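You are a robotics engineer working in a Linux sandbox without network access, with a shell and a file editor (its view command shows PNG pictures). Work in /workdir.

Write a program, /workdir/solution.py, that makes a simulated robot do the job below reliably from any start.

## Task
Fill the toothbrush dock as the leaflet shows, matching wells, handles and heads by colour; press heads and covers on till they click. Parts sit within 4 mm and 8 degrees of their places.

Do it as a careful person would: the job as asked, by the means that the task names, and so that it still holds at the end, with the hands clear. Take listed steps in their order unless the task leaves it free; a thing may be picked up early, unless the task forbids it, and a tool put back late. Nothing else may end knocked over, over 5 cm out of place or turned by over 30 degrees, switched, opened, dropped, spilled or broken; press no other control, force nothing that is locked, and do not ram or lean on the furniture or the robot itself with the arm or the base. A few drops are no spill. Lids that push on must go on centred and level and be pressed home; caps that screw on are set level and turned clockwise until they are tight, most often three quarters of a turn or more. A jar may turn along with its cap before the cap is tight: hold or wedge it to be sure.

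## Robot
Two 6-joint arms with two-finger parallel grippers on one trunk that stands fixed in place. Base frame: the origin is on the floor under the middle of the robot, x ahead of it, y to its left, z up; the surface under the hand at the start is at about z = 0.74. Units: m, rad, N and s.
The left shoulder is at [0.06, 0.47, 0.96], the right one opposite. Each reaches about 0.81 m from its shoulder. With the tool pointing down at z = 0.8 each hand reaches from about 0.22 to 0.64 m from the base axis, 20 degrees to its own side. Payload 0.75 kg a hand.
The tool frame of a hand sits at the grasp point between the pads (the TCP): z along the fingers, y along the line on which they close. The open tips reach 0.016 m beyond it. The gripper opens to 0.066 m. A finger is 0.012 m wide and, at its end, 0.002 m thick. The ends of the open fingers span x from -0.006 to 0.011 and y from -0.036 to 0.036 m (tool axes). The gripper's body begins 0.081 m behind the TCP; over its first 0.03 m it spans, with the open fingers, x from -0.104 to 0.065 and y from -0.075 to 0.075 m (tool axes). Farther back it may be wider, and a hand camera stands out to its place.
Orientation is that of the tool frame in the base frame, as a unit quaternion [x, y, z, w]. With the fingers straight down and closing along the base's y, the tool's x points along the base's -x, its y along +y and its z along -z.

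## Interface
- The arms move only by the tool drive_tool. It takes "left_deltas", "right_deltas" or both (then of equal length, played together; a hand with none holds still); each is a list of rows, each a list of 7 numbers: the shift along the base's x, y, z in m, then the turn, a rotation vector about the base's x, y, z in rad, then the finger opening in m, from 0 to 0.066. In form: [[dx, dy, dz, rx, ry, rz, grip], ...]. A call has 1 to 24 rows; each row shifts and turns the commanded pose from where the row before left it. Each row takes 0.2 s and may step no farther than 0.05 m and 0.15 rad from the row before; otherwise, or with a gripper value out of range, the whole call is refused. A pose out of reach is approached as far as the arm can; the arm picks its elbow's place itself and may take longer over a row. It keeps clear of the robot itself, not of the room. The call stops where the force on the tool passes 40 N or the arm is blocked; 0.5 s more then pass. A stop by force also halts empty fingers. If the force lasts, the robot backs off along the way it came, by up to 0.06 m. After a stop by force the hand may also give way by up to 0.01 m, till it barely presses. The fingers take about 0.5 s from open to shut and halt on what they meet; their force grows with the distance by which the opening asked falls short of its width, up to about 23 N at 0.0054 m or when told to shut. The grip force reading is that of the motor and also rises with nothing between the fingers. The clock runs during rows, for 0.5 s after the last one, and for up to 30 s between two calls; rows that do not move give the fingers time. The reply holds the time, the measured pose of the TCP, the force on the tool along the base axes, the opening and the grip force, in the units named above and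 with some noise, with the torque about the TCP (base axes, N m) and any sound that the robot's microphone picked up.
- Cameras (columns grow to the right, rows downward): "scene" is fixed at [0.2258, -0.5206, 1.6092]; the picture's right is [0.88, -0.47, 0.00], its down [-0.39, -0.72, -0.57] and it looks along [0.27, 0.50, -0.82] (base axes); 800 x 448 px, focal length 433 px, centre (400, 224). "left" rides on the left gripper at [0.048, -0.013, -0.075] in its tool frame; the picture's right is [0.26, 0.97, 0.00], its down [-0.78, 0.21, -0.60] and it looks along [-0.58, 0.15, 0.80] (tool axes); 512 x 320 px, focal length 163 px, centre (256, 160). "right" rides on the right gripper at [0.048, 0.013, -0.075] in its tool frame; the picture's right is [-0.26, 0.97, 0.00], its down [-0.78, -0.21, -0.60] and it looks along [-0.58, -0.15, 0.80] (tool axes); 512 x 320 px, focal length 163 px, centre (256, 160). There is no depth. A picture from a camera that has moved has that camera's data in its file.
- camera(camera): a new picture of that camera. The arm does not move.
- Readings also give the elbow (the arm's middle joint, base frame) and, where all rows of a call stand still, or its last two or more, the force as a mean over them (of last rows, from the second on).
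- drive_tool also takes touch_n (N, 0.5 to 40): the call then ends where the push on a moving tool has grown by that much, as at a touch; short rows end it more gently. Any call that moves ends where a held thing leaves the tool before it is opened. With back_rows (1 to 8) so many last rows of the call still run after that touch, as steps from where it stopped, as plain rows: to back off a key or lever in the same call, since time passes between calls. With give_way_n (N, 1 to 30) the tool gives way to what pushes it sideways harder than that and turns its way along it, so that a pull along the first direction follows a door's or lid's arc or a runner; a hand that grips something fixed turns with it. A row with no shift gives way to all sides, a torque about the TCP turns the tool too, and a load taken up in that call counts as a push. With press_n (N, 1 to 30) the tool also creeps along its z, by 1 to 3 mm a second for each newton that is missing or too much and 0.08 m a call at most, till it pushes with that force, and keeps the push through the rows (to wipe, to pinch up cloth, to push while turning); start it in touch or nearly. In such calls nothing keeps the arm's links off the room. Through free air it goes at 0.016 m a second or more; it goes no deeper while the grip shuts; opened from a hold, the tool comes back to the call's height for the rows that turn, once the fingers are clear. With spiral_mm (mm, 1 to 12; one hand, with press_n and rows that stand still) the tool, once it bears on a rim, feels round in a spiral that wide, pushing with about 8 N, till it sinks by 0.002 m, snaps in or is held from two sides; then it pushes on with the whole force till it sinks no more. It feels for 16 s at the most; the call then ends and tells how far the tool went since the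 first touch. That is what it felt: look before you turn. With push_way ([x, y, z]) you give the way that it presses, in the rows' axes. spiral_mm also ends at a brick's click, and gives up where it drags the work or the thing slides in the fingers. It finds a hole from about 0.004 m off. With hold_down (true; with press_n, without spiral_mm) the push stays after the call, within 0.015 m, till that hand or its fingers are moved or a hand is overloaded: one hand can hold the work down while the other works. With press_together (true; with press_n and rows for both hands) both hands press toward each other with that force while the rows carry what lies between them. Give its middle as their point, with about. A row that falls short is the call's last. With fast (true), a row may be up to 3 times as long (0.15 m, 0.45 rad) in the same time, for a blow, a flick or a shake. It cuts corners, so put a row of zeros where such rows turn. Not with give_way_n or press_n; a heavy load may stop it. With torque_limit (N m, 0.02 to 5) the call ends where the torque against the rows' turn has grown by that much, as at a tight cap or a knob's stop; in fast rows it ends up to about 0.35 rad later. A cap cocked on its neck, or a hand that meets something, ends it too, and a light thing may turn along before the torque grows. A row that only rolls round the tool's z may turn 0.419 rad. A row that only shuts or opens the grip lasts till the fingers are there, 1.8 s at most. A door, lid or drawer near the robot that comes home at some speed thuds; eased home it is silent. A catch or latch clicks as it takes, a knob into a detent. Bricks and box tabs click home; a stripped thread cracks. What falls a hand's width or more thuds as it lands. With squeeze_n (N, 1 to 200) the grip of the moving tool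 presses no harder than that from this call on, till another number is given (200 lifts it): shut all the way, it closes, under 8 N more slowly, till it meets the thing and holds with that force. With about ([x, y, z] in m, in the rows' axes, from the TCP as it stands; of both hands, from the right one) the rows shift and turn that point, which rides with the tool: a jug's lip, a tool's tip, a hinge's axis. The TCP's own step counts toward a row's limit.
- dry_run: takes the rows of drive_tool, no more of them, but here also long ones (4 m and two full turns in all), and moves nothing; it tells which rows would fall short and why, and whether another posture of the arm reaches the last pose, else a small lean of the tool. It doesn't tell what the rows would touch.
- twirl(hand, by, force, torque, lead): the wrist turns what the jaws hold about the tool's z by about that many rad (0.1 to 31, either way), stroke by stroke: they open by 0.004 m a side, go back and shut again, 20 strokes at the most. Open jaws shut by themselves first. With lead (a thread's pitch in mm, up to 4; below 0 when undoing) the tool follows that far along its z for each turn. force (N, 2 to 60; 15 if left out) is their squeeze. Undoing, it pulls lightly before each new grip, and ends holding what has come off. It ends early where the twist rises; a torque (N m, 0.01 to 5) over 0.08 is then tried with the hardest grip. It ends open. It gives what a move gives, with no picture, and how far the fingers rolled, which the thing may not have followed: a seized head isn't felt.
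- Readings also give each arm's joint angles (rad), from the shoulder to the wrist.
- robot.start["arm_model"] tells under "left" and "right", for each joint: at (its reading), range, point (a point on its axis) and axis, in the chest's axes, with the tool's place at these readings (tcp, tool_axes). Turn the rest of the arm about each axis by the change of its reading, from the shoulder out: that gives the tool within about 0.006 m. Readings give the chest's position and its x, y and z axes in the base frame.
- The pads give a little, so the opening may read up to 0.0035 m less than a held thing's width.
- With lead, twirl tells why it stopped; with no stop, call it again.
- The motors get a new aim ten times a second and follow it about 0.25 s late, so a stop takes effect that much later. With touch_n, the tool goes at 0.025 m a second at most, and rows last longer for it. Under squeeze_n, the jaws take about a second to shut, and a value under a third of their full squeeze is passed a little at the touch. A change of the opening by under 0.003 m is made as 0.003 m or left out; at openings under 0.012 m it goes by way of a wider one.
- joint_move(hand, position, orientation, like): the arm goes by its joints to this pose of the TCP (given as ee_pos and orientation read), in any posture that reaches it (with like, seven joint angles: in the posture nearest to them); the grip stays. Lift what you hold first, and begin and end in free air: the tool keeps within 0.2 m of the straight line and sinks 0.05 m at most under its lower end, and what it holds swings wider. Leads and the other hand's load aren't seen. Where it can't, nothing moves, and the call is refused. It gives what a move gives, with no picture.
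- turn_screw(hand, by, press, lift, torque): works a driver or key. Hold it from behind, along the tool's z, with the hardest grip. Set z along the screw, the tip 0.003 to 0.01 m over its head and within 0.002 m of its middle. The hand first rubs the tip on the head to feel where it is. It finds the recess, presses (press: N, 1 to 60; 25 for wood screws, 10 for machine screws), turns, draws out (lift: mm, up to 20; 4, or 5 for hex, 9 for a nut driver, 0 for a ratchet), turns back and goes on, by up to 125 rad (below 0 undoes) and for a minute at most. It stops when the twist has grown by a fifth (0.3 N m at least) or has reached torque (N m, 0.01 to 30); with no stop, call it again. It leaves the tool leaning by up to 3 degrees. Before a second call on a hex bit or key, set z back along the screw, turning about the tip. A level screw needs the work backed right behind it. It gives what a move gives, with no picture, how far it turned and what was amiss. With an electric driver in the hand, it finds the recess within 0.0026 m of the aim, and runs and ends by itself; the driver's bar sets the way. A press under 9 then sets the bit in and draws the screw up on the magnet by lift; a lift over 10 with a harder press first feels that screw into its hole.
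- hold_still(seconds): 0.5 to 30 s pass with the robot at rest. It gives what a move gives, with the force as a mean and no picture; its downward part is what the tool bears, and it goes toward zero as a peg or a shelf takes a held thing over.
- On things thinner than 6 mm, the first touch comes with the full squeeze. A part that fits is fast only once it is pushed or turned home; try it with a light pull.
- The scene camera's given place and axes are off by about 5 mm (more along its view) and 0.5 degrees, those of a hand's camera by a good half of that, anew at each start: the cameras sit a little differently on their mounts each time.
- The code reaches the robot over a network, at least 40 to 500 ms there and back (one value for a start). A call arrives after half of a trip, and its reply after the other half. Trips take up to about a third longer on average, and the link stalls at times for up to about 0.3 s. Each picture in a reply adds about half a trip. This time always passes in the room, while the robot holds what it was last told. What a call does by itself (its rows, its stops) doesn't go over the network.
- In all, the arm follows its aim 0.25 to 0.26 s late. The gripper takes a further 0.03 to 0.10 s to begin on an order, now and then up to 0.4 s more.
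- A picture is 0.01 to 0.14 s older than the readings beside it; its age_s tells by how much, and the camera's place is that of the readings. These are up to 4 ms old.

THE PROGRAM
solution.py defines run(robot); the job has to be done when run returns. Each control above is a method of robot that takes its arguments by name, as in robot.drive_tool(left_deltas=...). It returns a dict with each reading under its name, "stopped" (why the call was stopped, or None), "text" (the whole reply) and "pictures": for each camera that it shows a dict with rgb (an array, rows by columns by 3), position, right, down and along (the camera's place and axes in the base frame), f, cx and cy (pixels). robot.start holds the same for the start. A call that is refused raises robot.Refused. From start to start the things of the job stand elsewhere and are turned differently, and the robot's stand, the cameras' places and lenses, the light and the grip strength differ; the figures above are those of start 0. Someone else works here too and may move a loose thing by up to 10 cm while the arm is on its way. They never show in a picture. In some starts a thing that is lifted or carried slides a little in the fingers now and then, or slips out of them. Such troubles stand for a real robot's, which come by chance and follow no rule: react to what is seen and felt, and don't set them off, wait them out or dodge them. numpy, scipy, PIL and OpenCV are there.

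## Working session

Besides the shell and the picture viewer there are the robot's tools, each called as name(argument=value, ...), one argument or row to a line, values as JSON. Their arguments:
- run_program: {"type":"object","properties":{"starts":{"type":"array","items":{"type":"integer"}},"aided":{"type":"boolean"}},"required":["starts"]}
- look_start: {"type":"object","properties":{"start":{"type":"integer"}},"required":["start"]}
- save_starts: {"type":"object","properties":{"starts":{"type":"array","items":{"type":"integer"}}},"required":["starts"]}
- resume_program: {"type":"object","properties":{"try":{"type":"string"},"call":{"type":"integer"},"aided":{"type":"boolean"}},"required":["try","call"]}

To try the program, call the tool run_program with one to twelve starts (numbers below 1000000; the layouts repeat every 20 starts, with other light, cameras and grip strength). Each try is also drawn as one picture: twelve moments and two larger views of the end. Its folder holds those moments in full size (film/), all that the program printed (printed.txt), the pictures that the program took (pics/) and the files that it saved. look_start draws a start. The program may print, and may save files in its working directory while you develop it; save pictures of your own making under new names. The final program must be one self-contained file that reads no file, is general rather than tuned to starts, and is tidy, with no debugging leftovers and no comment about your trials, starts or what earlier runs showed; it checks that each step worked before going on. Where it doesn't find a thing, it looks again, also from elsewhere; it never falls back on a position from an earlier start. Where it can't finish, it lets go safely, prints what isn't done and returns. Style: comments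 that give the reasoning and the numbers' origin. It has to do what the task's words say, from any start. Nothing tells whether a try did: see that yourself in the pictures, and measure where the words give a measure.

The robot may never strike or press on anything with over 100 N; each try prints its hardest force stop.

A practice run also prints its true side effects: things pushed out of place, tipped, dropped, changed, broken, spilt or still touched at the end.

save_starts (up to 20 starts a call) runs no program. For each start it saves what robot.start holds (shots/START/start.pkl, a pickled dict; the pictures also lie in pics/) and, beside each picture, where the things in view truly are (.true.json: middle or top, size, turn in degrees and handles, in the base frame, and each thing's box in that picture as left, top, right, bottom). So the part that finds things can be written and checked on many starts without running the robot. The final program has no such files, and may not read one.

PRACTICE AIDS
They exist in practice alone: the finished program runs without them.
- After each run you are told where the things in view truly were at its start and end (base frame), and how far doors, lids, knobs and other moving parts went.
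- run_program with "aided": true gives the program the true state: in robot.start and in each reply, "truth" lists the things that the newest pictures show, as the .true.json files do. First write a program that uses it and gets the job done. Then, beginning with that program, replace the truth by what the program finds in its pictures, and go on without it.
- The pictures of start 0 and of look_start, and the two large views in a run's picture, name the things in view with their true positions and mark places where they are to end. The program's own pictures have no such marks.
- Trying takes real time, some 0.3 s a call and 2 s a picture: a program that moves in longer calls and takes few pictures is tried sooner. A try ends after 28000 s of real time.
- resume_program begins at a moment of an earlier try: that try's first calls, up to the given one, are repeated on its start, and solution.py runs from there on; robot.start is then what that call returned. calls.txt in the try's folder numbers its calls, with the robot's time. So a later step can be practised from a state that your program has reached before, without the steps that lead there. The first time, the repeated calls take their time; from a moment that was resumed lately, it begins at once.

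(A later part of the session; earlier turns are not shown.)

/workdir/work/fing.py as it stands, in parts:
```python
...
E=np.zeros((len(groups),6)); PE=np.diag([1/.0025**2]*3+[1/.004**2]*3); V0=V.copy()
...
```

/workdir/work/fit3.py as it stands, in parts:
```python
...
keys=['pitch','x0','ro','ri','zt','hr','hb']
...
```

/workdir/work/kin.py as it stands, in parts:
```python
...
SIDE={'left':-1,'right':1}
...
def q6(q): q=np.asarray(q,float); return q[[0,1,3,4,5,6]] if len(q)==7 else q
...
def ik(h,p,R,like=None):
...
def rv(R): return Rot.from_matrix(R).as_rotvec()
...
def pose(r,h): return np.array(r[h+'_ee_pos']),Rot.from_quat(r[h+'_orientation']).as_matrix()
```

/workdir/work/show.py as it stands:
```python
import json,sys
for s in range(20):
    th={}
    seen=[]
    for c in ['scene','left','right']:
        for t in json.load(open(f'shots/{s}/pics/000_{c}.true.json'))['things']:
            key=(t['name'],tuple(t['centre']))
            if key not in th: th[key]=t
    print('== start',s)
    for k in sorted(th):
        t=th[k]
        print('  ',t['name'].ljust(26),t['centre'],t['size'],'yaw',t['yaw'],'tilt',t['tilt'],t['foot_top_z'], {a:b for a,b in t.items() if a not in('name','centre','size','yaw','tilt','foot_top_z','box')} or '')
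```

View /workdir/start0/pics/000_scene.png

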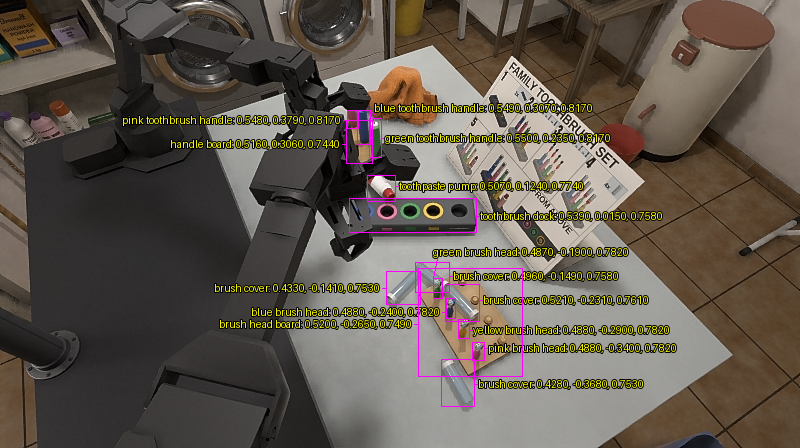

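```bash
cd /workdir; cat work/fit2.py; cat work/fit0.py; cat work/mont.py; python3 work/show.py | head -75; ls runs runs/003_start0/pics
```

```text
from fit0 import *
S=dict(SHAPE,pitch=.054,x0=-.1155,ro=.0232,ri=.01625,zt=.0355,hr=.0133)
def torques(h,q):
    p,R,P,A=fk(h,q,True); E,W=P[2],P[3]
    ms=[(0.8,(P[1]+E)/2,1),(0.6,(E+W)/2,3),(0.3,W+R[:,2]*.03,4),(0.6,W+R[:,2]*.10-R[:,0]*.012,5)]
    return np.array([sum(np.cross(c-P[j],[0,0,-9.81*m])@A[j] for m,c,l in ms if l>=j) for j in range(6)])
def design(h,q,t0,model):
    p,R,P,A=fk(h,q,True); tau=torques(h,q)
    Jq=np.r_[np.cross(A,t0-P).T,A.T]; cols=[];sd=[];nm=[]
    def add(c,s,n): cols.append(c);sd.append(s);nm.append(n)
    for j in range(6): add(Jq[:,j],.04,'o%d'%j)
    for k in range(3): add(np.r_[R[:,k],0,0,0],.003 if 'M' not in model else .02,'mt%d'%k)
    for k in range(3): add(np.r_[0,0,0,R[:,k]],.005 if 'M' not in model else .05,'mr%d'%k)
    if 'g' in model:
        for j in range(1,6): add(Jq[:,j]*tau[j],[0,.004,.006,.02,.02,.02][j],'g%d'%j)
    if 'b' in model:
        for j in range(3,6): add(Jq[:,j]*np.tanh(tau[j]/.03),.01,'b%d'%j)
    if 'B' in model:
        for k in range(3): add(np.r_[np.eye(3)[k],0,0,0],.01,'Bt%d'%k)
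        for k in range(2): add(np.r_[np.cross(np.eye(3)[k],t0-P[0]),np.eye(3)[k]],.02,'Br%d'%k)
    if 's' in model:
        for j in range(6): add(Jq[:,j]*(q6(q)[j]-[.8,.5,1.2,0,1,0][j]),.02,'s%d'%j)
    return np.array(cols).T,np.array(sd),nm
def fitmodel(h,D,model,verbose=True):
    Hs=0;b=0;rows=[]
    for k,q,t0,R0,t,R,H in D:
        A,sd,nm=design(h,q,t0,model); y=np.r_[t-t0,rv(R@R0.T)]
        Wt=np.linalg.inv(np.linalg.inv(H)+np.diag([.0004**2]*3+[.002**2]*3)); rows.append((A,y,Wt))
    w=np.ones(len(rows))
    for it in range(8):
        Hs=np.diag(1/sd**2)+sum(wi*A.T@Wt@A for wi,(A,y,Wt) in zip(w,rows)); x=np.linalg.solve(Hs,sum(wi*A.T@Wt@y for wi,(A,y,Wt) in zip(w,rows)))
        chi=np.array([(y-A@x)@Wt@(y-A@x) for A,y,Wt in rows]); w=1/(1+chi/20)
    if verbose: print(h,model,'n',len(D),'median chi2 %.1f 80%% %.1f'%(np.median(chi),np.percentile(chi,80)),' '.join('%s %.1f'%(n,v*1e3) for n,v in zip(nm,x)))
    return x,rows,chi
if __name__=='__main__':
  for f in sys.argv[1:]:
    log,truth,start=pickle.load(open(f,'rb')); T=things(truth)
    out={}
    for h in SIDE:
        x=None
        for rnd in range(3):
            D=[]
            for k,(hh,r,c) in enumerate(log[:55]):
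                if hh!=h: continue
                cam=Cam(c); q=r[h+'_joint angles']
                if x is not None:
                    e=design(h,q,cam.t0,'gM')[0]@x; cam.t=cam.t0+e[:3]; cam.R=ex(e[3:])@cam.R0
                o=pnp(T,cam,S,(22,14,8,4,2.5,2) if x is None else (6,4,2.5,2))
                if o is None: continue
                good=(np.abs(o[1])<.8).sum()
                if good>(110 if rnd==0 else 80) and good>.75*len(o[1]): D.append((k,q,cam.t0,cam.R0,cam.t,cam.R,o[2]))
            x=fitmodel(h,D,'gM',False)[0]
        out[h]=D
        for m in('','g','gb','M','gM','gB','gMB','gbM','gs','gbMBs'): fitmodel(h,D,m)
    pickle.dump(out,open(f.replace('log','pnp'),'wb'))
from v0 import *
import sys
np.set_printoptions(precision=2,suppress=True,linewidth=200)
SHAPE=dict(pitch=.052,x0=-.112,ro=.022,ri=.016,zt=.036,hr=.014,hz=.112,hb=0.0,ly=.04,lz=.034)
def things(truth):
    T=[]
    for t in truth:
        if t['name']=='toothbrush dock': T.append(['dock',None,np.array(t['centre'])-[0,0,.018],Rz(np.radians(t['yaw']))])
        elif 'toothbrush handle' in t['name']: T.append(['handle',t['name'].split()[0],np.r_[t['centre'][:2],.748],np.eye(3)])
    return T
def contours(T,cam,S):
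    out=[]
    for i,(kind,col,o,R) in enumerate(T):
        c=(cam.t-o)@R; L=[]
        if kind=='dock':
            for k,cn in enumerate(COL):
                for r,w in((S['ro'],1),(S['ri'],-1)):
                    X,Tn,N=circle(S['zt'],r,24,(w,0)); L.append((X+[S['x0']+k*S['pitch'],0,0],Tn,N,cn,w>0))
        else:
            L.append(sides(c,.006,S['hr'],.105,S['hr'],14)+(col,True))
            X,Tn,N=circle(S['hb'],S['hr'],24,(0,-1)); L.append((X,Tn,N,col,True))
            X,Tn,N=circle(S['hz'],S['hr'],24,(0,1)); L.append((X,Tn,N,'top',True))
        for X,Tn,N,cn,nb in L:
            if cn=='top': continue
            out.append((i,X@R.T+o,Tn@R.T,N@R.T,cn,nb))
    return out
def measure(T,cam,S,W):
    M=[]
    for ci,(i,X,Tn,N,cn,nb) in enumerate(contours(T,cam,S)):
        if not len(X): continue
        p,z=cam.proj(X); h,w=cam.img.shape[:2]; ok=(z>.03)&(p[:,0]>3)&(p[:,0]<w-4)&(p[:,1]>3)&(p[:,1]<h-4)
        for kind,col,o,R in T:
            if kind=='handle': ok&=~hits((cam.t-o)@R,(X-o)@R,0,.014,.12,.014)
        t=cam.proj(X+1e-4*Tn)[0]-p; n=np.c_[-t[:,1],t[:,0]]; n/=np.linalg.norm(n,axis=1,keepdims=True)+1e-12
        sgn=((cam.proj(X+1e-3*N)[0]-p)*n).sum(1); n*=np.sign(sgn)[:,None]
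        if T[i][0]=='dock': ok&=np.abs(sgn)*6>2.5
        if not ok.any(): continue
        idx=np.nonzero(ok)[0]; off,good=search(cam,p[ok],n[ok],cn,W,nb)
        if good.any(): M.append((ci,idx[good],X[ok][good],n[ok][good],(p[ok]*n[ok]).sum(1)[good]+off[good]))
    return M
def pnp(T,cam,S,Ws=(22,14,8,4,2.5,2)):
    for W in Ws:
        M=measure(T,cam,S,W)
        if not M: return None
        X,n,d=[np.concatenate([m[k] for m in M]) for k in(2,3,4)]
        for it in range(4):
            r=(cam.proj(X)[0]*n).sum(1)-d; g=cam.grad(X,n); J=-np.c_[g,np.cross(X-cam.t,g)]
            w=1/(1+(r/(W/4))**2)/max(.5,W/4)**2; P=np.diag([1/.015**2]*3+[1/.07**2]*3); e=np.r_[cam.t-cam.t0,rv(cam.R@cam.R0.T)]
            H=J.T@(J*w[:,None])+P; dx=-np.linalg.solve(H,J.T@(w*r)+P@e); cam.t=cam.t+dx[:3]; cam.R=ex(dx[3:])@cam.R
    return M,r,H
def draw(T,cam,S,sc=2):
    im=cv2.resize(cam.raw[:,:,::-1],None,fx=sc,fy=sc,interpolation=cv2.INTER_CUBIC)
    for i,X,*_ in contours(T,cam,S):
        p,z=cam.proj(X)
        for a in ((p[z>.02]+.5)*sc-.5).round().astype(int): 
            if abs(a).max()<5000: cv2.circle(im,(int(a[0]),int(a[1])),1,(255,255,255),-1)
    return im
if __name__=='__main__':
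    log,truth,start=pickle.load(open(sys.argv[1],'rb')); T=things(truth); S=dict(SHAPE)
    cam=Cam(log[0][2]); pnp(T,cam,S,(4,3,2)); 
    # rectified top view of the dock
    for k in (3,29,33):
        cam=Cam(log[k][2]); pnp(T,cam,S); globals().setdefault('ims',[]).append(draw(T,cam,S,2)[:400])
    cv2.imwrite('z.png',np.vstack(ims))
import sys
from PIL import Image, ImageDraw
def mont(files,out,cols=2,scale=1.5,crop=None):
    ims=[Image.open(f).convert('RGB') for f in files]
    if crop: ims=[i.crop(crop) for i in ims]
    w=int(max(i.width for i in ims)*scale);h=int(max(i.height for i in ims)*scale)
    W=Image.new('RGB',(w*cols,h*((len(ims)+cols-1)//cols)))
    for k,i in enumerate(ims):
        j=i.resize((int(i.width*scale),int(i.height*scale)),Image.BICUBIC)
        ImageDraw.Draw(j).text((3,3),files[k].split('/')[-1],fill=(255,255,0))
        W.paste(j,((k%cols)*w,(k//cols)*h))
    W.save(out)
if __name__=='__main__':
    import argparse
    p=argparse.ArgumentParser();p.add_argument('f',nargs='+');p.add_argument('-c',type=int,default=2);p.add_argument('-s',type=float,default=1.5);p.add_argument('-o',default='/workdir/work/z.png');p.add_argument('--crop')
    a=p.parse_args();mont(a.f,a.o,a.c,a.s,tuple(map(int,a.crop.split(','))) if a.crop else None)
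== start 0
   blue brush head            [0.488, -0.24, 0.782] [0.015, 0.015, 0.068] yaw -90.0 tilt 0 [0.748, 0.816] 
   blue toothbrush handle     [0.549, 0.307, 0.817] [0.028, 0.028, 0.139] yaw -89.0 tilt 0 [0.748, 0.887] 
   brush cover                [0.428, -0.368, 0.753] [0.026, 0.026, 0.084] yaw 179.0 tilt 90 [0.739, 0.766] 
   brush cover                [0.433, -0.141, 0.753] [0.026, 0.026, 0.084] yaw 20.0 tilt 90 [0.74, 0.766] 
   brush cover                [0.496, -0.149, 0.758] [0.026, 0.026, 0.084] yaw 162.0 tilt 98 [0.737, 0.779] 
   brush cover                [0.521, -0.231, 0.761] [0.026, 0.026, 0.084] yaw -171.0 tilt 90 [0.743, 0.779] 
   brush head board           [0.52, -0.265, 0.749] [0.2, 0.13, 0.019] yaw -90.0 tilt 0 [0.74, 0.759] 
   green brush head           [0.487, -0.19, 0.782] [0.015, 0.015, 0.068] yaw -90.0 tilt 0 [0.748, 0.816] 
   green toothbrush handle    [0.55, 0.235, 0.817] [0.028, 0.028, 0.139] yaw -89.0 tilt 0 [0.748, 0.887] 
   handle board               [0.516, 0.306, 0.744] [0.2, 0.13, 0.008] yaw -89.0 tilt 0 [0.74, 0.748] 
   pink brush head            [0.488, -0.34, 0.782] [0.015, 0.015, 0.068] yaw -90.0 tilt 0 [0.748, 0.816] 
   pink toothbrush handle     [0.548, 0.379, 0.817] [0.028, 0.028, 0.139] yaw -89.0 tilt 0 [0.748, 0.887] 
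   toothbrush dock            [0.539, 0.015, 0.758] [0.3, 0.08, 0.036] yaw -27.0 tilt 0 [0.74, 0.776] 
   toothpaste pump            [0.507, 0.124, 0.774] [0.034, 0.034, 0.126] yaw 88.0 tilt 73 [0.739, 0.809] 
   yellow brush head          [0.488, -0.29, 0.782] [0.015, 0.015, 0.068] yaw -90.0 tilt 0 [0.748, 0.816] 
   yellow toothbrush handle   [0.484, 0.27, 0.817] [0.028, 0.028, 0.139] yaw -89.0 tilt 0 [0.748, 0.887] 
== start 1
   blue brush head            [0.487, -0.241, 0.782] [0.015, 0.015, 0.068] yaw -87.0 tilt 0 [0.748, 0.816] 
   blue toothbrush handle     [0.551, 0.297, 0.817] [0.028, 0.028, 0.139] yaw -86.0 tilt 0 [0.748, 0.887] 
   brush cover                [0.341, -0.228, 0.753] [0.026, 0.026, 0.084] yaw -156.0 tilt 90 [0.736, 0.77] 
   brush cover                [0.411, -0.33, 0.753] [0.026, 0.026, 0.084] yaw -154.0 tilt 90 [0.735, 0.771] 
   brush cover                [0.446, -0.452, 0.753] [0.026, 0.026, 0.084] yaw -121.0 tilt 90 [0.737, 0.768] 
   brush cover                [0.557, -0.421, 0.753] [0.026, 0.026, 0.084] yaw 71.0 tilt 90 [0.738, 0.768] 
   brush head board           [0.52, -0.265, 0.749] [0.2, 0.13, 0.019] yaw -87.0 tilt 0 [0.74, 0.759] 
   green brush head           [0.485, -0.191, 0.782] [0.015, 0.015, 0.068] yaw -87.0 tilt 0 [0.748, 0.816] 
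   green toothbrush handle    [0.556, 0.225, 0.817] [0.028, 0.028, 0.139] yaw -86.0 tilt 0 [0.748, 0.887] 
   handle board               [0.518, 0.294, 0.744] [0.2, 0.13, 0.008] yaw -86.0 tilt 0 [0.74, 0.748] 
   pink brush head            [0.492, -0.341, 0.782] [0.015, 0.015, 0.068] yaw -87.0 tilt 0 [0.748, 0.816] 
   pink toothbrush handle     [0.546, 0.368, 0.817] [0.028, 0.028, 0.139] yaw -86.0 tilt 0 [0.748, 0.887] 
   toothbrush dock            [0.514, 0.008, 0.758] [0.3, 0.08, 0.036] yaw 37.0 tilt 0 [0.74, 0.776] 
   toothpaste pump            [0.489, 0.349, 0.811] [0.034, 0.034, 0.126] yaw -50.0 tilt 0 [0.748, 0.874] 
   yellow brush head          [0.49, -0.291, 0.782] [0.015, 0.015, 0.068] yaw -87.0 tilt 0 [0.748, 0.816] 
   yellow toothbrush handle   [0.488, 0.256, 0.817] [0.028, 0.028, 0.139] yaw -86.0 tilt 0 [0.748, 0.887] 
== start 2
   blue brush head            [0.5, -0.182, 0.782] [0.015, 0.015, 0.068] yaw -84.0 tilt 0 [0.748, 0.816] 
   blue toothbrush handle     [0.555, 0.37, 0.817] [0.028, 0.028, 0.139] yaw -93.0 tilt 0 [0.748, 0.887] 
   brush cover                [0.428, -0.238, 0.753] [0.026, 0.026, 0.084] yaw -167.0 tilt 90 [0.739, 0.767] 
   brush cover                [0.43, -0.161, 0.753] [0.026, 0.026, 0.084] yaw -145.0 tilt 90 [0.735, 0.771] 
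   brush cover                [0.47, -0.346, 0.753] [0.026, 0.026, 0.084] yaw 96.0 tilt 90 [0.74, 0.766] 
   brush cover                [0.531, -0.38, 0.753] [0.026, 0.026, 0.084] yaw 49.0 tilt 90 [0.737, 0.768] 
   brush head board           [0.535, -0.203, 0.749] [0.2, 0.13, 0.019] yaw -84.0 tilt 0 [0.74, 0.759] 
   green brush head           [0.495, -0.132, 0.782] [0.015, 0.015, 0.068] yaw -84.0 tilt 0 [0.748, 0.816] 
   green toothbrush handle    [0.552, 0.298, 0.817] [0.028, 0.028, 0.139] yaw -93.0 tilt 0 [0.748, 0.887] 
   handle board               [0.522, 0.372, 0.744] [0.2, 0.13, 0.008] yaw -93.0 tilt 0 [0.74, 0.748] 
   pink brush head            [0.511, -0.281, 0.782] [0.015, 0.015, 0.068] yaw -84.0 tilt 0 [0.748, 0.816] 
   pink toothbrush handle     [0.559, 0.442, 0.817] [0.028, 0.028, 0.139] yaw -93.0 tilt 0 [0.748, 0.887] 
   toothbrush dock            [0.491, 0.146, 0.758] [0.3, 0.08, 0.036] yaw -169.0 tilt 0 [0.74, 0.776] 
   toothpaste pump            [0.49, 0.428, 0.811] [0.034, 0.034, 0.126] yaw -116.0 tilt 0 [0.748, 0.874] 
   yellow brush head          [0.506, -0.232, 0.782] [0.015, 0.015, 0.068] yaw -84.0 tilt 0 [0.748, 0.816] 
   yellow toothbrush handle   [0.488, 0.337, 0.817] [0.028, 0.028, 0.139] yaw -93.0 tilt 0 [0.748, 0.887] 
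== start 3
   blue brush head            [0.538, -0.14, 0.782] [0.015, 0.015, 0.068] yaw -90.0 tilt 0 [0.748, 0.816] 
   blue toothbrush handle     [0.618, 0.415, 0.817] [0.028, 0.028, 0.139] yaw -88.0 tilt 0 [0.748, 0.887] 
   brush cover                [0.477, -0.068, 0.753] [0.026, 0.026, 0.084] yaw 82.0 tilt 90 [0.74, 0.766] 
   brush cover                [0.513, -0.301, 0.753] [0.026, 0.026, 0.084] yaw 28.0 tilt 90 [0.74, 0.766] 
   brush cover                [0.571, -0.304, 0.753] [0.026, 0.026, 0.084] yaw 30.0 tilt 90 [0.74, 0.766] 
   brush cover                [0.607, -0.04, 0.752] [0.026, 0.026, 0.084] yaw 93.0 tilt 90 [0.734, 0.77] 
   brush head board           [0.57, -0.165, 0.749] [0.2, 0.13, 0.019] yaw -90.0 tilt 0 [0.74, 0.759] 
   green brush head           [0.538, -0.09, 0.782] [0.015, 0.015, 0.068] yaw -90.0 tilt 0 [0.748, 0.816] 
   green toothbrush handle    [0.621, 0.343, 0.817] [0.028, 0.028, 0.139] yaw -88.0 tilt 0 [0.748, 0.887] 
   handle board               [0.585, 0.413, 0.744] [0.2, 0.13, 0.008] yaw -88.0 tilt 0 [0.74, 0.748] 
   pink brush head            [0.538, -0.24, 0.782] [0.015, 0.015, 0.068] yaw -90.0 tilt 0 [0.748, 0.816] 
   pink toothbrush handle     [0.615, 0.487, 0.817] [0.028, 0.028, 0.139] yaw -88.0 tilt 0 [0.748, 0.887] 
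   toothbrush dock            [0.589, 0.123, 0.758] [0.3, 0.08, 0.036] yaw -86.0 tilt 0 [0.74, 0.776] 
   toothpaste pump            [0.523, 0.428, 0.811] [0.034, 0.034, 0.126] yaw 90.0 tilt 0 [0.748, 0.874] 
   yellow brush head          [0.538, -0.19, 0.782] [0.015, 0.015, 0.068] yaw -90.0 tilt 0 [0.748, 0.816] 
   yellow toothbrush handle   [0.554, 0.376, 0.817] [0.028, 0.028, 0.139] yaw -88.0 tilt 0 [0.748, 0.887] 
== start 4
   blue brush head            [0.488, -0.19, 0.782] [0.015, 0.015, 0.068] yaw -90.0 tilt 0 [0.748, 0.816] 
   blue toothbrush handle     [0.564, 0.34, 0.817] [0.028, 0.028, 0.139] yaw -98.0 tilt 0 [0.748, 0.887] 
   brush cover                [0.475, -0.358, 0.753] [0.026, 0.026, 0.084] yaw -96.0 tilt 90 [0.734, 0.771] 
   brush cover                [0.524, -0.053, 0.753] [0.026, 0.026, 0.084] yaw -94.0 tilt 90 [0.735, 0.771] 
   brush cover                [0.529, -0.345, 0.757] [0.026, 0.026, 0.084] yaw -156.0 tilt 84 [0.739, 0.775] 
   brush cover                [0.552, -0.24, 0.79] [0.026, 0.026, 0.084] yaw -90.0 tilt 0 [0.748, 0.832] 
runs:
002_start0
003_start0
004_start1
004_start2
005_start1
005_start14

runs/003_start0/pics:
000_left.json
000_left.png
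000_right.json
000_right.png
000_scene.json
000_scene.png
004_left.json
004_left.png
005_scene.json
005_scene.png
007_left.json
007_left.png
009_left.json
009_left.png
012_left.json
012_left.png
014_right.json
014_right.png
016_right.json
016_right.png
019_right.json
019_right.png
021_right.json
021_right.png
023_right.json
023_right.png
025_right.json
025_right.png
027_right.json
027_right.png
029_right.json
029_right.pngTraceback (most recent call last):
  File "/workdir/work/show.py", line 12, in <module>
    print('  ',t['name'].ljust(26),t['centre'],t['size'],'yaw',t['yaw'],'tilt',t['tilt'],t['foot_top_z'], {a:b for a,b in t.items() if a not in('name','centre','size','yaw','tilt','foot_top_z','box')} or '')
    ~~~~~^^^^^^^^^^^^^^^^^^^^^^^^^^^^^^^^^^^^^^^^^^^^^^^^^^^^^^^^^^^^^^^^^^^^^^^^^^^^^^^^^^^^^^^^^^^^^^^^^^^^^^^^^^^^^^^^^^^^^^^^^^^^^^^^^^^^^^^^^^^^^^^^^^^^^^^^^^^^^^^^^^^^^^^^^^^^^^^^^^^^^^^^^^^^^^^^^^^^^^
BrokenPipeError: [Errno 32] Broken pipe
```

```bash
cd /workdir; python3 work/mont.py runs/003_start0/pics/0{07,09,12}_left.png runs/003_start0/pics/0{16,19,21,23,25}_right.png -c 2 -s 1.6
```

```text
(no output)
```

View /workdir/work/z.png

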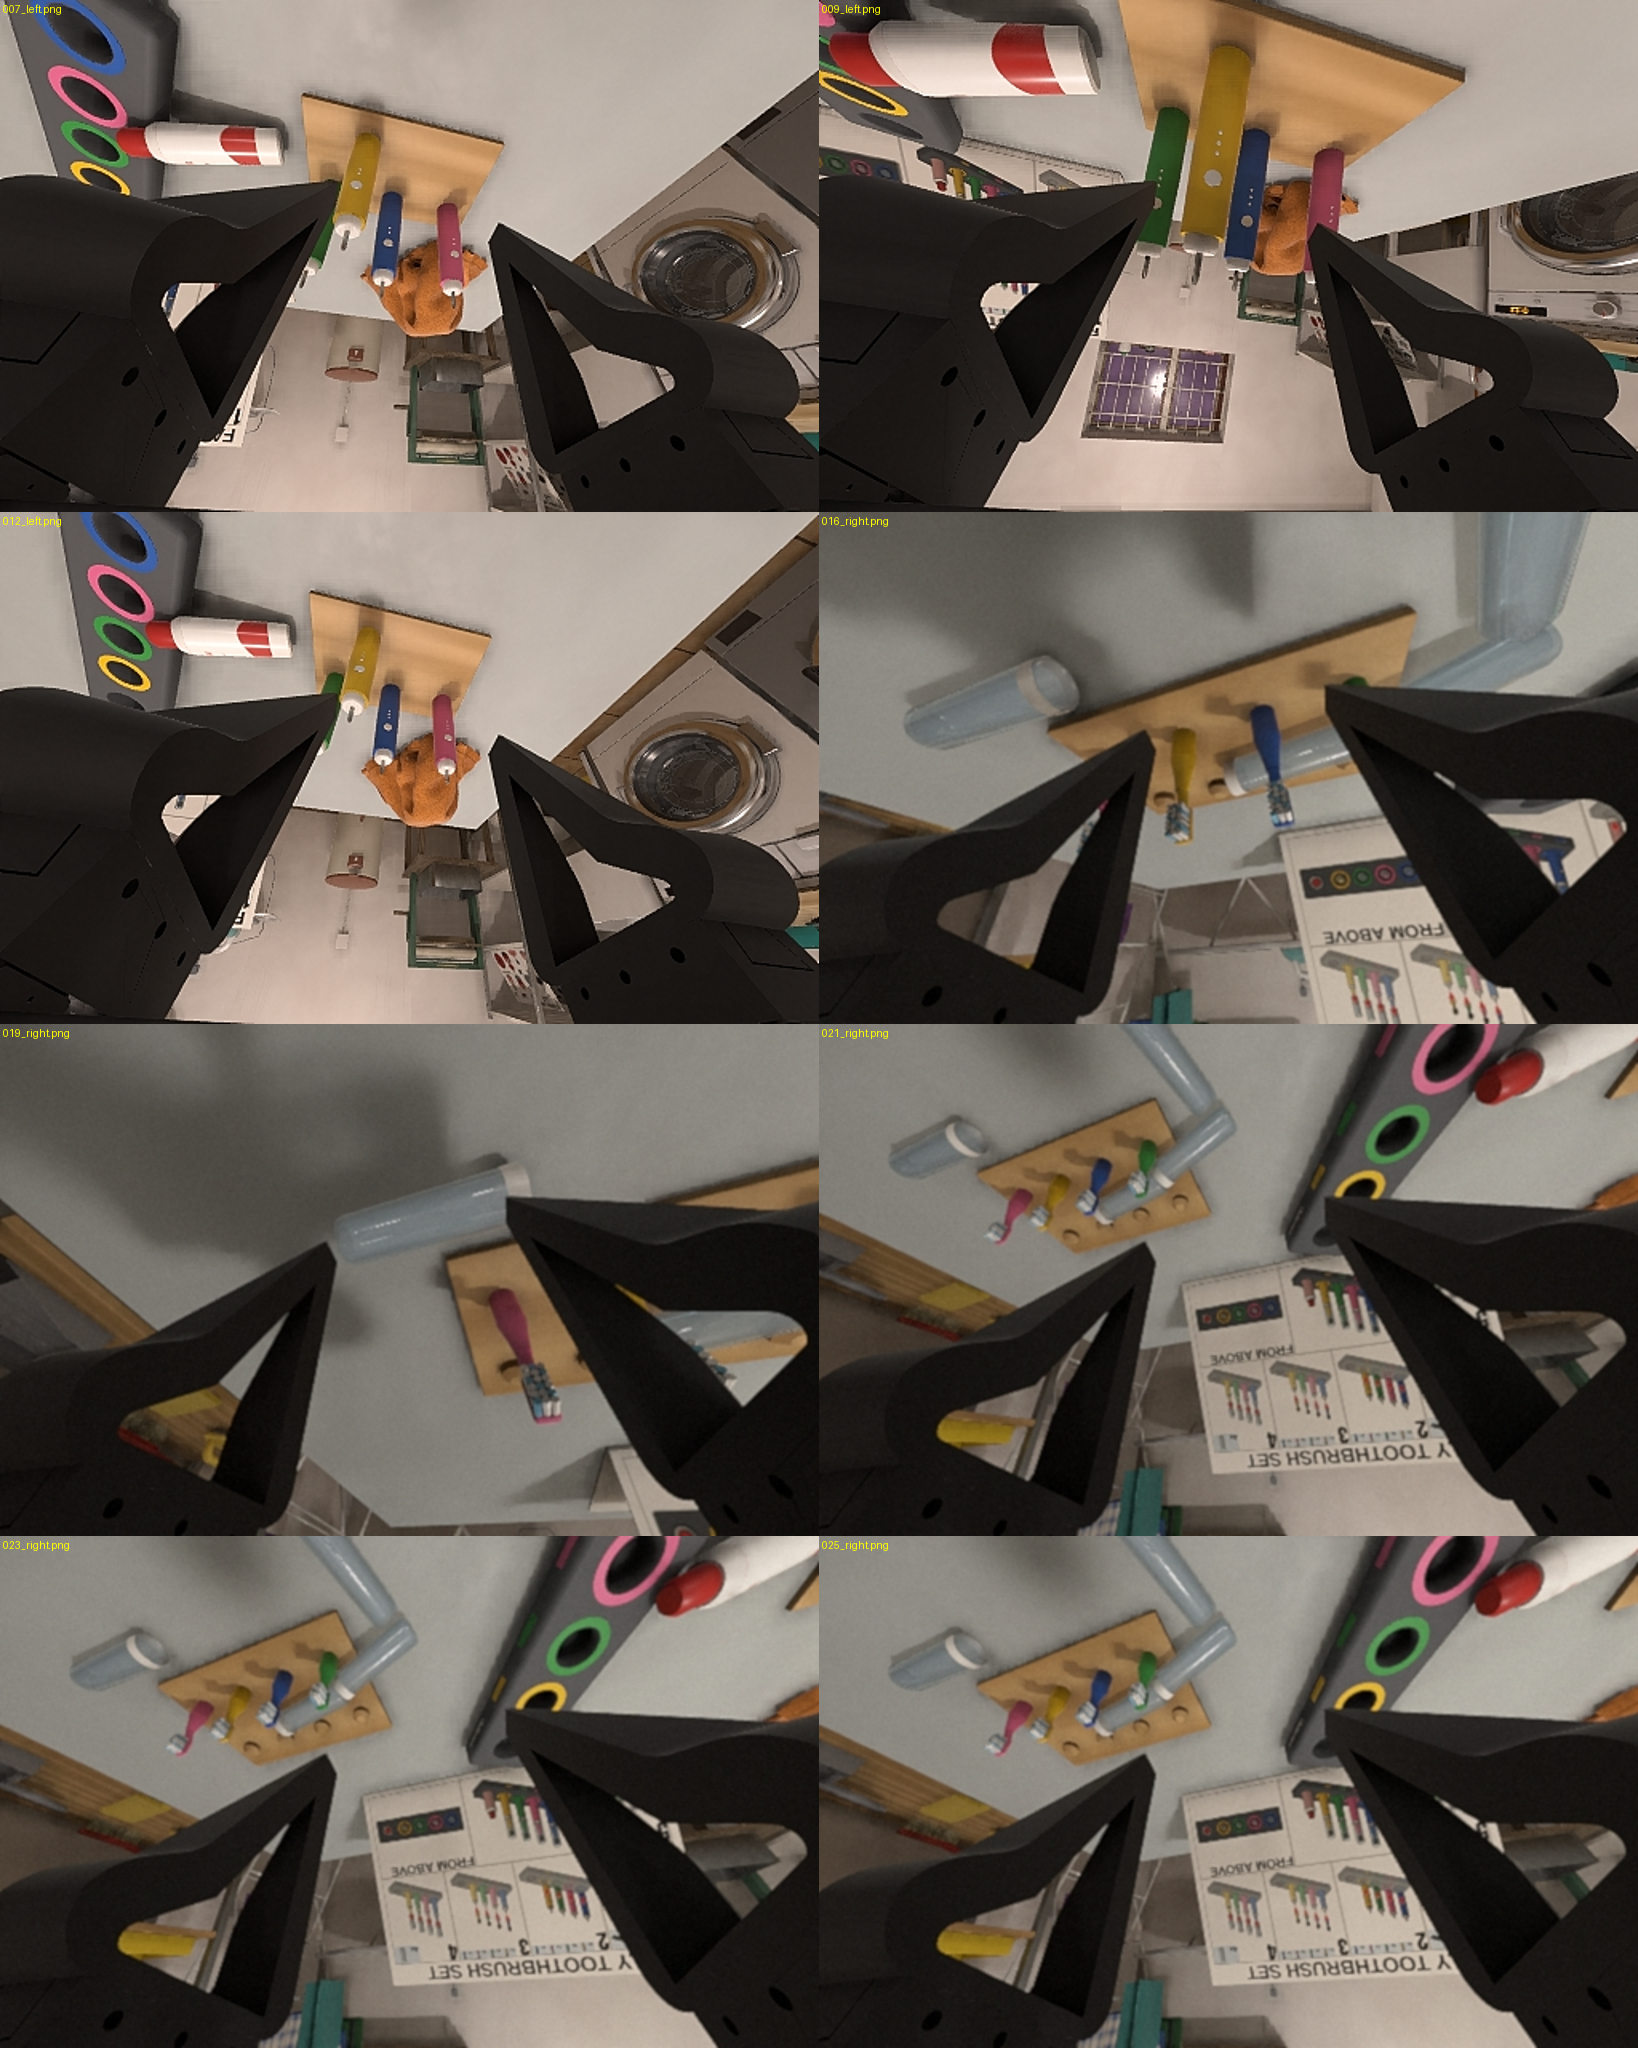

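```bash
cd /workdir/work; python3 -c "
from kin import *
import pickle
np.set_printoptions(precision=5,suppress=True,linewidth=200)
log,truth,start=pickle.load(open('../runs/005_start1/log.pkl','rb'))
c,r,p=log[5]
print({k:v for k,v in r.items() if k!='text'}); print(r['text']); print({k:v for k,v in p.items() if k!='rgb'})
for h in SIDE:
  M=[];E=[]
  for c,r,p in log[:55]:
    if c!=h: continue
    P,R=pose(r,h); Rc=np.stack([p['right'],p['down'],p['along']],1)
    M.append(np.r_[R.T@(np.array(p['position'])-P),rv(R.T@Rc)])
    E.append(ik(h,P,R,r[h+'_joint angles'])-q6(r[h+'_joint angles']))
  print(h,np.mean(M,0),np.std(M,0)); print(np.mean(E,0),np.std(E,0))
print(start['arm_model'])
"; cat fing.py | head -60
```

```text
{'stopped': None, 't': 21.1, 'left_ee_pos': [0.5467, 0.1377, 0.9913], 'left_orientation': [-0.25, 0.923, -0.257, 0.141], 'left_contact_force': [-4.3, 3.0, -1.1], 'left_mean force': [-4.85, 3.19, -0.93], 'left_ft_torque': [0.04, 0.04, -0.07], 'left_width': 0.066, 'left_finger_force': 0.1, 'left_joint angles': [0.552, 0.45, 0.0, 1.279, 0.188, 0.841, 0.995], 'left_elbow': [0.217, 0.373, 1.2041], 'right_ee_pos': [0.269, -0.4999, 1.046], 'right_orientation': [-0.002, 0.997, 0.0, 0.08], 'right_contact_force': [2.0, 0.5, 0.4], 'right_mean force': [1.3, 0.37, 0.22], 'right_ft_torque': [0.02, 0.02, -0.03], 'right_width': 0.066, 'right_finger_force': 0.0, 'right_joint angles': [-0.168, -0.599, 0.0, 2.162, 0.026, 1.422, -0.173], 'right_elbow': [-0.058, -0.4498, 1.2412], 'chest position': [0.0, 0.0001, 0.9601], 'chest axes': [[1.0, 0.0, 0.0], [0.0, 1.0, 0.0], [0.0, 0.0, 1.0]]}
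t: 21.1
left_ee_pos: [0.5467, 0.1377, 0.9913]
left_orientation: [-0.25, 0.923, -0.257, 0.141]
left_contact_force: [-4.3, 3.0, -1.1]
left_mean force: [-4.85, 3.19, -0.93]
left_ft_torque: [0.04, 0.04, -0.07]
left_width: 0.066
left_finger_force: 0.1
left_joint angles: [0.552, 0.45, 0.0, 1.279, 0.188, 0.841, 0.995]
left_elbow: [0.217, 0.373, 1.2041]
right_ee_pos: [0.269, -0.4999, 1.046]
right_orientation: [-0.002, 0.997, 0.0, 0.08]
right_contact_force: [2.0, 0.5, 0.4]
right_mean force: [1.3, 0.37, 0.22]
right_ft_torque: [0.02, 0.02, -0.03]
right_width: 0.066
right_finger_force: 0.0
right_joint angles: [-0.168, -0.599, 0.0, 2.162, 0.026, 1.422, -0.173]
right_elbow: [-0.058, -0.4498, 1.2412]
chest position: [0.0, 0.0001, 0.9601]
chest axes: [[1.0, 0.0, 0.0], [0.0, 1.0, 0.0], [0.0, 0.0, 1.0]]
{'position': array([0.482 , 0.1327, 1.0536]), 'right': array([-0.589 ,  0.5821, -0.5605]), 'down': array([0.3361, 0.8072, 0.4852]), 'along': array([ 0.7349,  0.0974, -0.6711]), 'f': 162.7, 'cx': 256.0, 'cy': 160.0, 'age_s': 0.041}
left [ 0.04838 -0.01297 -0.07478 -0.54378 -0.41936  1.26438] [0.00015 0.00022 0.00018 0.00069 0.00079 0.0009 ]
[ 0.00001 -0.00225  0.00211 -0.00054 -0.0004   0.00107] [0.00075 0.00059 0.0012  0.0021  0.00113 0.00203]
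right [ 0.04769  0.01246 -0.07398 -0.44782 -0.58307  1.75909] [0.0003  0.00042 0.00023 0.00131 0.00105 0.00071]
[-0.00008 -0.00242  0.00202  0.00206  0.00046 -0.00127] [0.00107 0.00093 0.00163 0.00845 0.00202 0.00916]
{'left': {'at': [0.96709, 0.57509, 0.0, 0.97267, 0.00105, 1.61809, 0.96028], 'range': [[-3.05433, 3.05433], [-1.81514, 1.22173], [0.0, 0.0], [0.03491, 3.10669], [-3.05433, 3.05433], [-1.8326, 2.19911], [-3.05433, 3.05433]], 'point': [[0.06, 0.47, -0.0481], [0.06, 0.47, 0.0], [0.06, 0.47, 0.0], [0.181, 0.2945, 0.2194], [0.2945, 0.1299, 0.224], [0.3513, 0.0476, 0.2263], [0.3497, 0.0496, 0.1216]], 'axis': [[0.0, 0.0, -1.0], [0.8232, 0.5677, 0.0], [0.0, 0.0, 0.0], [0.8232, 0.5677, 0.0], [-0.5675, 0.823, -0.023], [0.8233, 0.5677, -0.001], [0.0146, -0.0194, 0.9997]], 'slides': [False, False, False, False, False, False, False], 'tcp': [0.3484, 0.0515, 0.0266], 'tool_axes': [[-0.9999, 0.006, 0.0139], [0.0062, 0.9998, 0.0193], [-0.0138, 0.0194, -0.9997]]}, 'right': {'at': [0.86446, 0.03648, 0.0, 1.42925, -0.00052, 1.69559, 0.86027], 'range': [[-3.05433, 3.05433], [-1.81514, 1.22173], [0.0, 0.0], [0.03491, 3.10669], [-3.05433, 3.05433], [-1.8326, 2.19911], [-3.05433, 3.05433]], 'point': [[0.06, -0.47, -0.048], [0.06, -0.47, 0.0], [0.06, -0.47, 0.0], [0.1057, -0.4164, 0.2976], [0.2348, -0.2651, 0.3186], [0.2994, -0.1894, 0.3291], [0.2981, -0.191, 0.2244]], 'axis': [[0.0, 0.0, 1.0], [-0.7608, 0.649, 0.0], [0.0, 0.0, 0.0], [-0.7608, 0.649, 0.0], [0.6454, 0.7566, 0.1048], [-0.7607, 0.6491, -0.0005], [-0.0125, -0.0154, -0.9998]], 'slides': [False, False, False, False, False, False, False], 'tcp': [0.2969, -0.1925, 0.1294], 'tool_axes': [[-0.9999, -0.0034, 0.0117], [-0.0035, 0.9999, -0.0154], [-0.0117, -0.0154, -0.9998]]}}
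from v0 import *
from scipy.optimize import least_squares
np.set_printoptions(precision=1,suppress=True,linewidth=200)
def toolcam(h,r,c):
    cam=Cam(c); s=SIDE[h]
    cam.t=np.array([.0484,.0130*s,-.0748]); al=np.array([-.5774,-.1535*s,.8019]); ri=np.array([-.2569*s,.9664,0]); al/=np.linalg.norm(al); ri-=al*(ri@al); ri/=np.linalg.norm(ri)
    cam.R=np.stack([ri,np.cross(al,ri),al],1); cam.t0,cam.R0=cam.t.copy(),cam.R.copy(); cam.w=r[h+'_width']; cam.h=h; return cam
groups=[];mt=[]
for s in range(20):
    d=pickle.load(open(f'../shots/{s}/start.pkl','rb'))
    for h in SIDE:
        p,R=pose(d,h); c=d['pictures'][h]; mt.append(np.r_[R.T@(c['position']-p),R.T@c['along'],R.T@c['right']]*[1,SIDE[h],1,1,SIDE[h],1,SIDE[h],1,1])
        if s not in(1,14): groups.append([toolcam(h,d,c)])
print(np.mean(mt,0).round(4).tolist())
for s in(1,14):
    log,_,_=pickle.load(open(f'../runs/005_start{s}/log.pkl','rb'))
    for h in SIDE: groups.append([toolcam(*l) for l in log[55:] if l[0]==h and l[1][h+'_width']>.01]+[toolcam(*l) for l in log[1:55:6] if l[0]==h])
cam=groups[-4][0]
def tri(a,b):
    f=lambda X:np.r_[cam.proj(X+[0,.033,0])[0]-a,cam.proj(X*[1,-1,1]-[0,.033,0])[0]-b]
    return least_squares(f,[0,0,0]).x
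P=np.array([tri(a,b) for a,b in(((312,138),(202,111)),((305,148),(201,128)),((338,290),(118,282)),((395,194),(60,118)))])
print(P*1e3)
V=np.array([P[0],P[1],P[2],P[0]+[0,.002,0],P[3]])
LINES=[(0,1,3,3),(1,2,12,0),(3,4,10,1)]
def pts(V,cam):
    out=[]
    for sg_ in(1,-1):
        W=(V+[0,cam.w/2,0])*[1,sg_,1]
        for a,b,n,o in LINES:
            t=np.linspace(.3,.7,n) if n==3 else np.linspace(.06,.75 if n==12 else .6,n)
            out.append((W[a]+np.outer(t,W[b]-W[a]),W[b]-W[a],W[4] if o!=1 else W[2]))
    return out
def meas(V,cam,W):
    M=[]
    for i,(X,T,inner) in enumerate(pts(V,cam)):
        p,z=cam.proj(X); t=cam.proj(X+T*.001)[0]-p; n=np.c_[-t[:,1],t[:,0]]; n/=np.linalg.norm(n,axis=1,keepdims=True); n*=-np.sign(((cam.proj(inner)[0]-p)*n).sum(1))[:,None]
        off,good=search(cam,p,n,'dark',W,False); good&=(p[:,1]<315)
        if cam.w<.03 and i==5-3*(cam.h=='right'): good[4:]=False
        M.append((good,n[good],(p*n).sum(1)[good]+off[good]))
    return M
E=np.zeros((len(groups),6)); PE=np.diag([1/.0025**2]*3+[1/.004**2]*3); V0=V.copy()
for W in(12,8,5,3,2,2,2):
    H=np.eye(15)/.003**2; b=(V-V0).ravel()/.003**2; loc=[];allr=[]
    for gi,G in enumerate(groups):
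        Js=[];As=[];rs=[]
        for c in G:
            c.t=c.t0+E[gi,:3]; c.R=ex(E[gi,3:])@c.R0; M=meas(V,c,W)
            f=lambda V:np.concatenate([x[0][m[0]] for x,m in zip(pts(V,c),M)])
            X=f(V); n=np.concatenate([m[1] for m in M]); d=np.concatenate([m[2] for m in M]); g=c.grad(X,n)
            rs.append((c.proj(X)[0]*n).sum(1)-d); Js.append(-np.c_[g,np.cross(X-c.t,g)]); As.append(np.stack([((f(V+np.eye(15)[i].reshape(5,3)*1e-4)-X)*g).sum(1)/1e-4 for i in range(15)],1))
        r,J,A=np.concatenate(rs),np.concatenate(Js),np.concatenate(As); w=1/(1+(r/(W/4))**2)/max(.4,W/5)**2
        Hc=np.linalg.inv(J.T@(J*w[:,None])+PE); B=A.T@(J*w[:,None]); bc=J.T@(w*r)+PE@E[gi]
        H+=A.T@(A*w[:,None])-B@Hc@B.T; b+=A.T@(w*r)-B@Hc@bc; loc.append((Hc,B,bc)); allr.append(r)
    dx=-np.linalg.solve(H,b); V=V+dx.reshape(5,3)
    for gi,(Hc,B,bc) in enumerate(loc): E[gi]-=Hc@(bc+B.T@dx)
    r=np.concatenate(allr); print(W,len(r),np.median(np.abs(r)).round(3),np.percentile(np.abs(r),90).round(3))
np.set_printoptions(precision=2)
print(V*1e3); print('mean',E.mean(0)*1e3,'sd',E.std(0)*1e3); print(E[-4:]*1e3); print(np.sqrt(np.diag(loc[3][0]))*1e3)
# knuckle outline by back-projection from two widths
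```

```bash
cd /workdir/work; python3 -c "
from kin import *
import pickle
np.set_printoptions(precision=5,suppress=True,linewidth=200)
for h in SIDE:
  M=[]
  for s in range(20):
    r=pickle.load(open(f'../shots/{s}/start.pkl','rb')); p=r['pictures'][h]
    P,R=pose(r,h); Rc=np.stack([p['right'],p['down'],p['along']],1)
    M.append(np.r_[R.T@(np.array(p['position'])-P),R.T@Rc[:,2],R.T@Rc[:,0],p['f']])
  print(h,np.mean(M,0),'\n',np.std(M,0))
log,truth,start=pickle.load(open('../runs/005_start1/log.pkl','rb'))
for c,r,p in log[28:40]:
    P,R=pose(r,c); print(c,(np.array(p['position'])-P-R@[.0484,.013*SIDE[c],-.0748])*1e3,p['age_s'])
print(start['pictures']['scene']['f'],start.keys())
"; cat fit3.py; cat a4.py | head -40
```

```text
left [  0.04832  -0.01287  -0.07461  -0.57703   0.15243   0.80238   0.25592   0.96671   0.00038 162.7    ] 
 [0.0003  0.0003  0.00041 0.00069 0.00105 0.00053 0.00112 0.0003  0.00103 0.     ]
right [  0.04789   0.0133   -0.07428  -0.57707  -0.1533    0.80218  -0.25674   0.96648   0.00002 162.7    ] 
 [0.00072 0.00068 0.00021 0.001   0.00111 0.00067 0.00123 0.00031 0.00099 0.     ]
left [0.01781 0.07788 0.22346] 0.029
right [ 1.3734   0.51056 -0.43154] 0.051
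right [ 1.48846 -0.06717 -0.42787] 0.032
right [ 1.28672 -0.00219 -0.54611] 0.034
right [ 1.31335  0.33116 -0.57132] 0.052
right [ 1.12918  0.32551 -0.61123] 0.046
right [ 1.34332  0.52286 -0.18683] 0.048
right [ 1.26468  0.2754  -0.2999 ] 0.046
right [ 1.28845  0.18313 -0.62038] 0.046
right [ 1.15451 -0.10659 -0.26714] 0.051
right [ 1.28436  0.06291 -0.32816] 0.051
right [ 1.3319   0.58301 -0.07106] 0.025
504.2 dict_keys(['stopped', 'text', 't', 'left_ee_pos', 'left_orientation', 'left_contact_force', 'left_ft_torque', 'left_width', 'left_finger_force', 'left_joint angles', 'left_elbow', 'right_ee_pos', 'right_orientation', 'right_contact_force', 'right_ft_torque', 'right_width', 'right_finger_force', 'right_joint angles', 'right_elbow', 'chest position', 'chest axes', 'truth', 'pictures', 'arm_model'])
from fit2 import *
keys=['pitch','x0','ro','ri','zt','hr','hb']
def run(f,model,S,fixed=()):
    log,truth,start=pickle.load(open(f,'rb')); T0=things(truth); P=pickle.load(open(f.replace('log','pnp'),'rb'))
    cams=[];xs={}
    for h in SIDE:
        xs[h]=fitmodel(h,P[h],model,False)[0]
        for k,(hh,r,c) in enumerate(log[:55]):
            if hh==h:
                cam=Cam(c); cam.h=h; cam.k=k; cam.A,sd,nm=design(h,r[h+'_joint angles'],cam.t0,model); cam.e=np.zeros(6); cams.append(cam)
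    K=len(sd); ns=len(keys)+3*len(T0); x=np.r_[np.zeros(ns),xs['left'],xs['right']]
    SD=np.r_[[.01 if k not in fixed else 1e-6 for k in keys],[.0003,.0003,.005]*len(T0),sd,sd]; PE=np.diag([1/.0003**2]*3+[1/.0015**2]*3)
    def unpack(x):
        S2=dict(S); S2.update({k:S[k]+x[i] for i,k in enumerate(keys)}); T2=[]; k=len(keys)
        for kind,col,o,R in T0: T2.append([kind,col,o+np.r_[x[k:k+2],0],Rz(x[k+2])@R]); k+=3
        return S2,T2
    for W in(5,3,2,2,2):
        S2,T2=unpack(x); pert=[unpack(x+np.eye(len(x))[i]*1e-5) for i in range(ns)]
        H=np.diag(1/SD**2); b=x/SD**2; loc=[]
        for c in cams:
            o=ns+(K if c.h=='right' else 0); e=c.A@x[o:o+K]+c.e; c.t=c.t0+e[:3]; c.R=ex(e[3:])@c.R0
            M=measure(T2,c,S2,W)
            if sum(len(m[1]) for m in M)<25: continue
            n=np.concatenate([m[3] for m in M]); d=np.concatenate([m[4] for m in M])
            def pts(S,T): Cn=contours(T,c,S); return np.concatenate([Cn[m[0]][1][m[1]] for m in M])
            X=pts(S2,T2); r=(c.proj(X)[0]*n).sum(1)-d; g=c.grad(X,n); J=-np.c_[g,np.cross(X-c.t,g)]
            A=np.zeros((len(r),len(x))); A[:,o:o+K]=J@c.A
            for i in range(ns): A[:,i]=((pts(*pert[i])-X)*g).sum(1)/1e-5
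            w=1/(1+(r/(W/5))**2)/.4**2
            Hc=np.linalg.inv(J.T@(J*w[:,None])+PE); B=A.T@(J*w[:,None]); bc=J.T@(w*r)+PE@c.e
            H+=A.T@(A*w[:,None])-B@Hc@B.T; b+=A.T@(w*r)-B@Hc@bc; loc.append((c,Hc,B,bc,r))
        dx=-np.linalg.solve(H,b); x+=dx
        for c,Hc,B,bc,r in loc: c.e=c.e-Hc@(bc+B.T@dx)
    S2,T2=unpack(x); E=np.array([c.e for c,*_ in loc]); r=np.concatenate([l[4] for l in loc])
    print(f[-18:-8],model,'pics',len(loc),'e rms',(E.std(0)*1e3).round(2),'cost %.0f'%((E@PE*E).sum()),'r %.3f'%np.mean(np.minimum(np.abs(r),1)),' '.join('%s %.2f'%(k,S2[k]*1e3) for k in keys),'things',(x[len(keys):ns]*1e3).round(1)[:5])
    for i,h in enumerate(SIDE): print('   ',h,' '.join('%s %.1f'%(n,v*1e3) for n,v in zip(nm,x[ns+i*K:])))
    return S2,T2,cams
if __name__=='__main__':
  for f in sys.argv[1:]:
    for m in('g','gB','gs'): run(f,m,S)
from kin import *
import pickle,kin
np.set_printoptions(precision=4,suppress=True,linewidth=200)
for f in('../runs/004_start1/log.pkl','../runs/004_start2/log.pkl'):
  log=pickle.load(open(f,'rb'))
  for h in SIDE:
    T=[];D=[]
    for tag,cmd,r in log[1:]:
        q=q6(r[h+'_joint angles']); p,R,P,A=fk(h,q,True); J=np.r_[np.cross(A,p-P).T,A.T]
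        T.append(J.T@np.r_[r[h+'_contact_force'],r[h+'_ft_torque']]); D.append(q-ik(h,*cmd[h]))
    T,D=np.array(T),np.array(D)
    print(h,[(np.polyfit(D[:,j],T[:,j],1).round(2).tolist(),round(np.corrcoef(D[:,j],T[:,j])[0,1],2)) for j in range(6)])
from scipy.optimize import least_squares
log,_,start=pickle.load(open('../runs/005_start1/log.pkl','rb'))
L=[(h,r,c) for h,r,c in log if h!='scene']
def f(x):
    kin.UPPER,kin.FORE,kin.HAND,kin.OFF=x[:4]; out=[]
    for h,r,c in L: out.append(kin.fk(h,r[h+'_joint angles'])[0]+x[4:7]-r[h+'_ee_pos'])
    return np.concatenate(out)
s=least_squares(f,[.3059,.3,.2,.1974,0,0,0]); print(s.x,s.fun.std())
M=[]
for h,r,c in L:
    p,R=pose(r,h); M.append(np.r_[R.T@(c['position']-p),R.T@c['along'],R.T@c['right']]*[1,SIDE[h],1,1,SIDE[h],1,SIDE[h],1,1])
print(np.mean(M,0),np.std(M,0))
m=start['arm_model']['left']; P=np.array(m['point']); print(np.linalg.norm(P[3]-P[1]),np.linalg.norm(P[5]-P[3]),np.linalg.norm(P[5]-m['tcp']))
from fit2 import torques
print(torques('left',[.61,.03,2,0,.35,0]))
```

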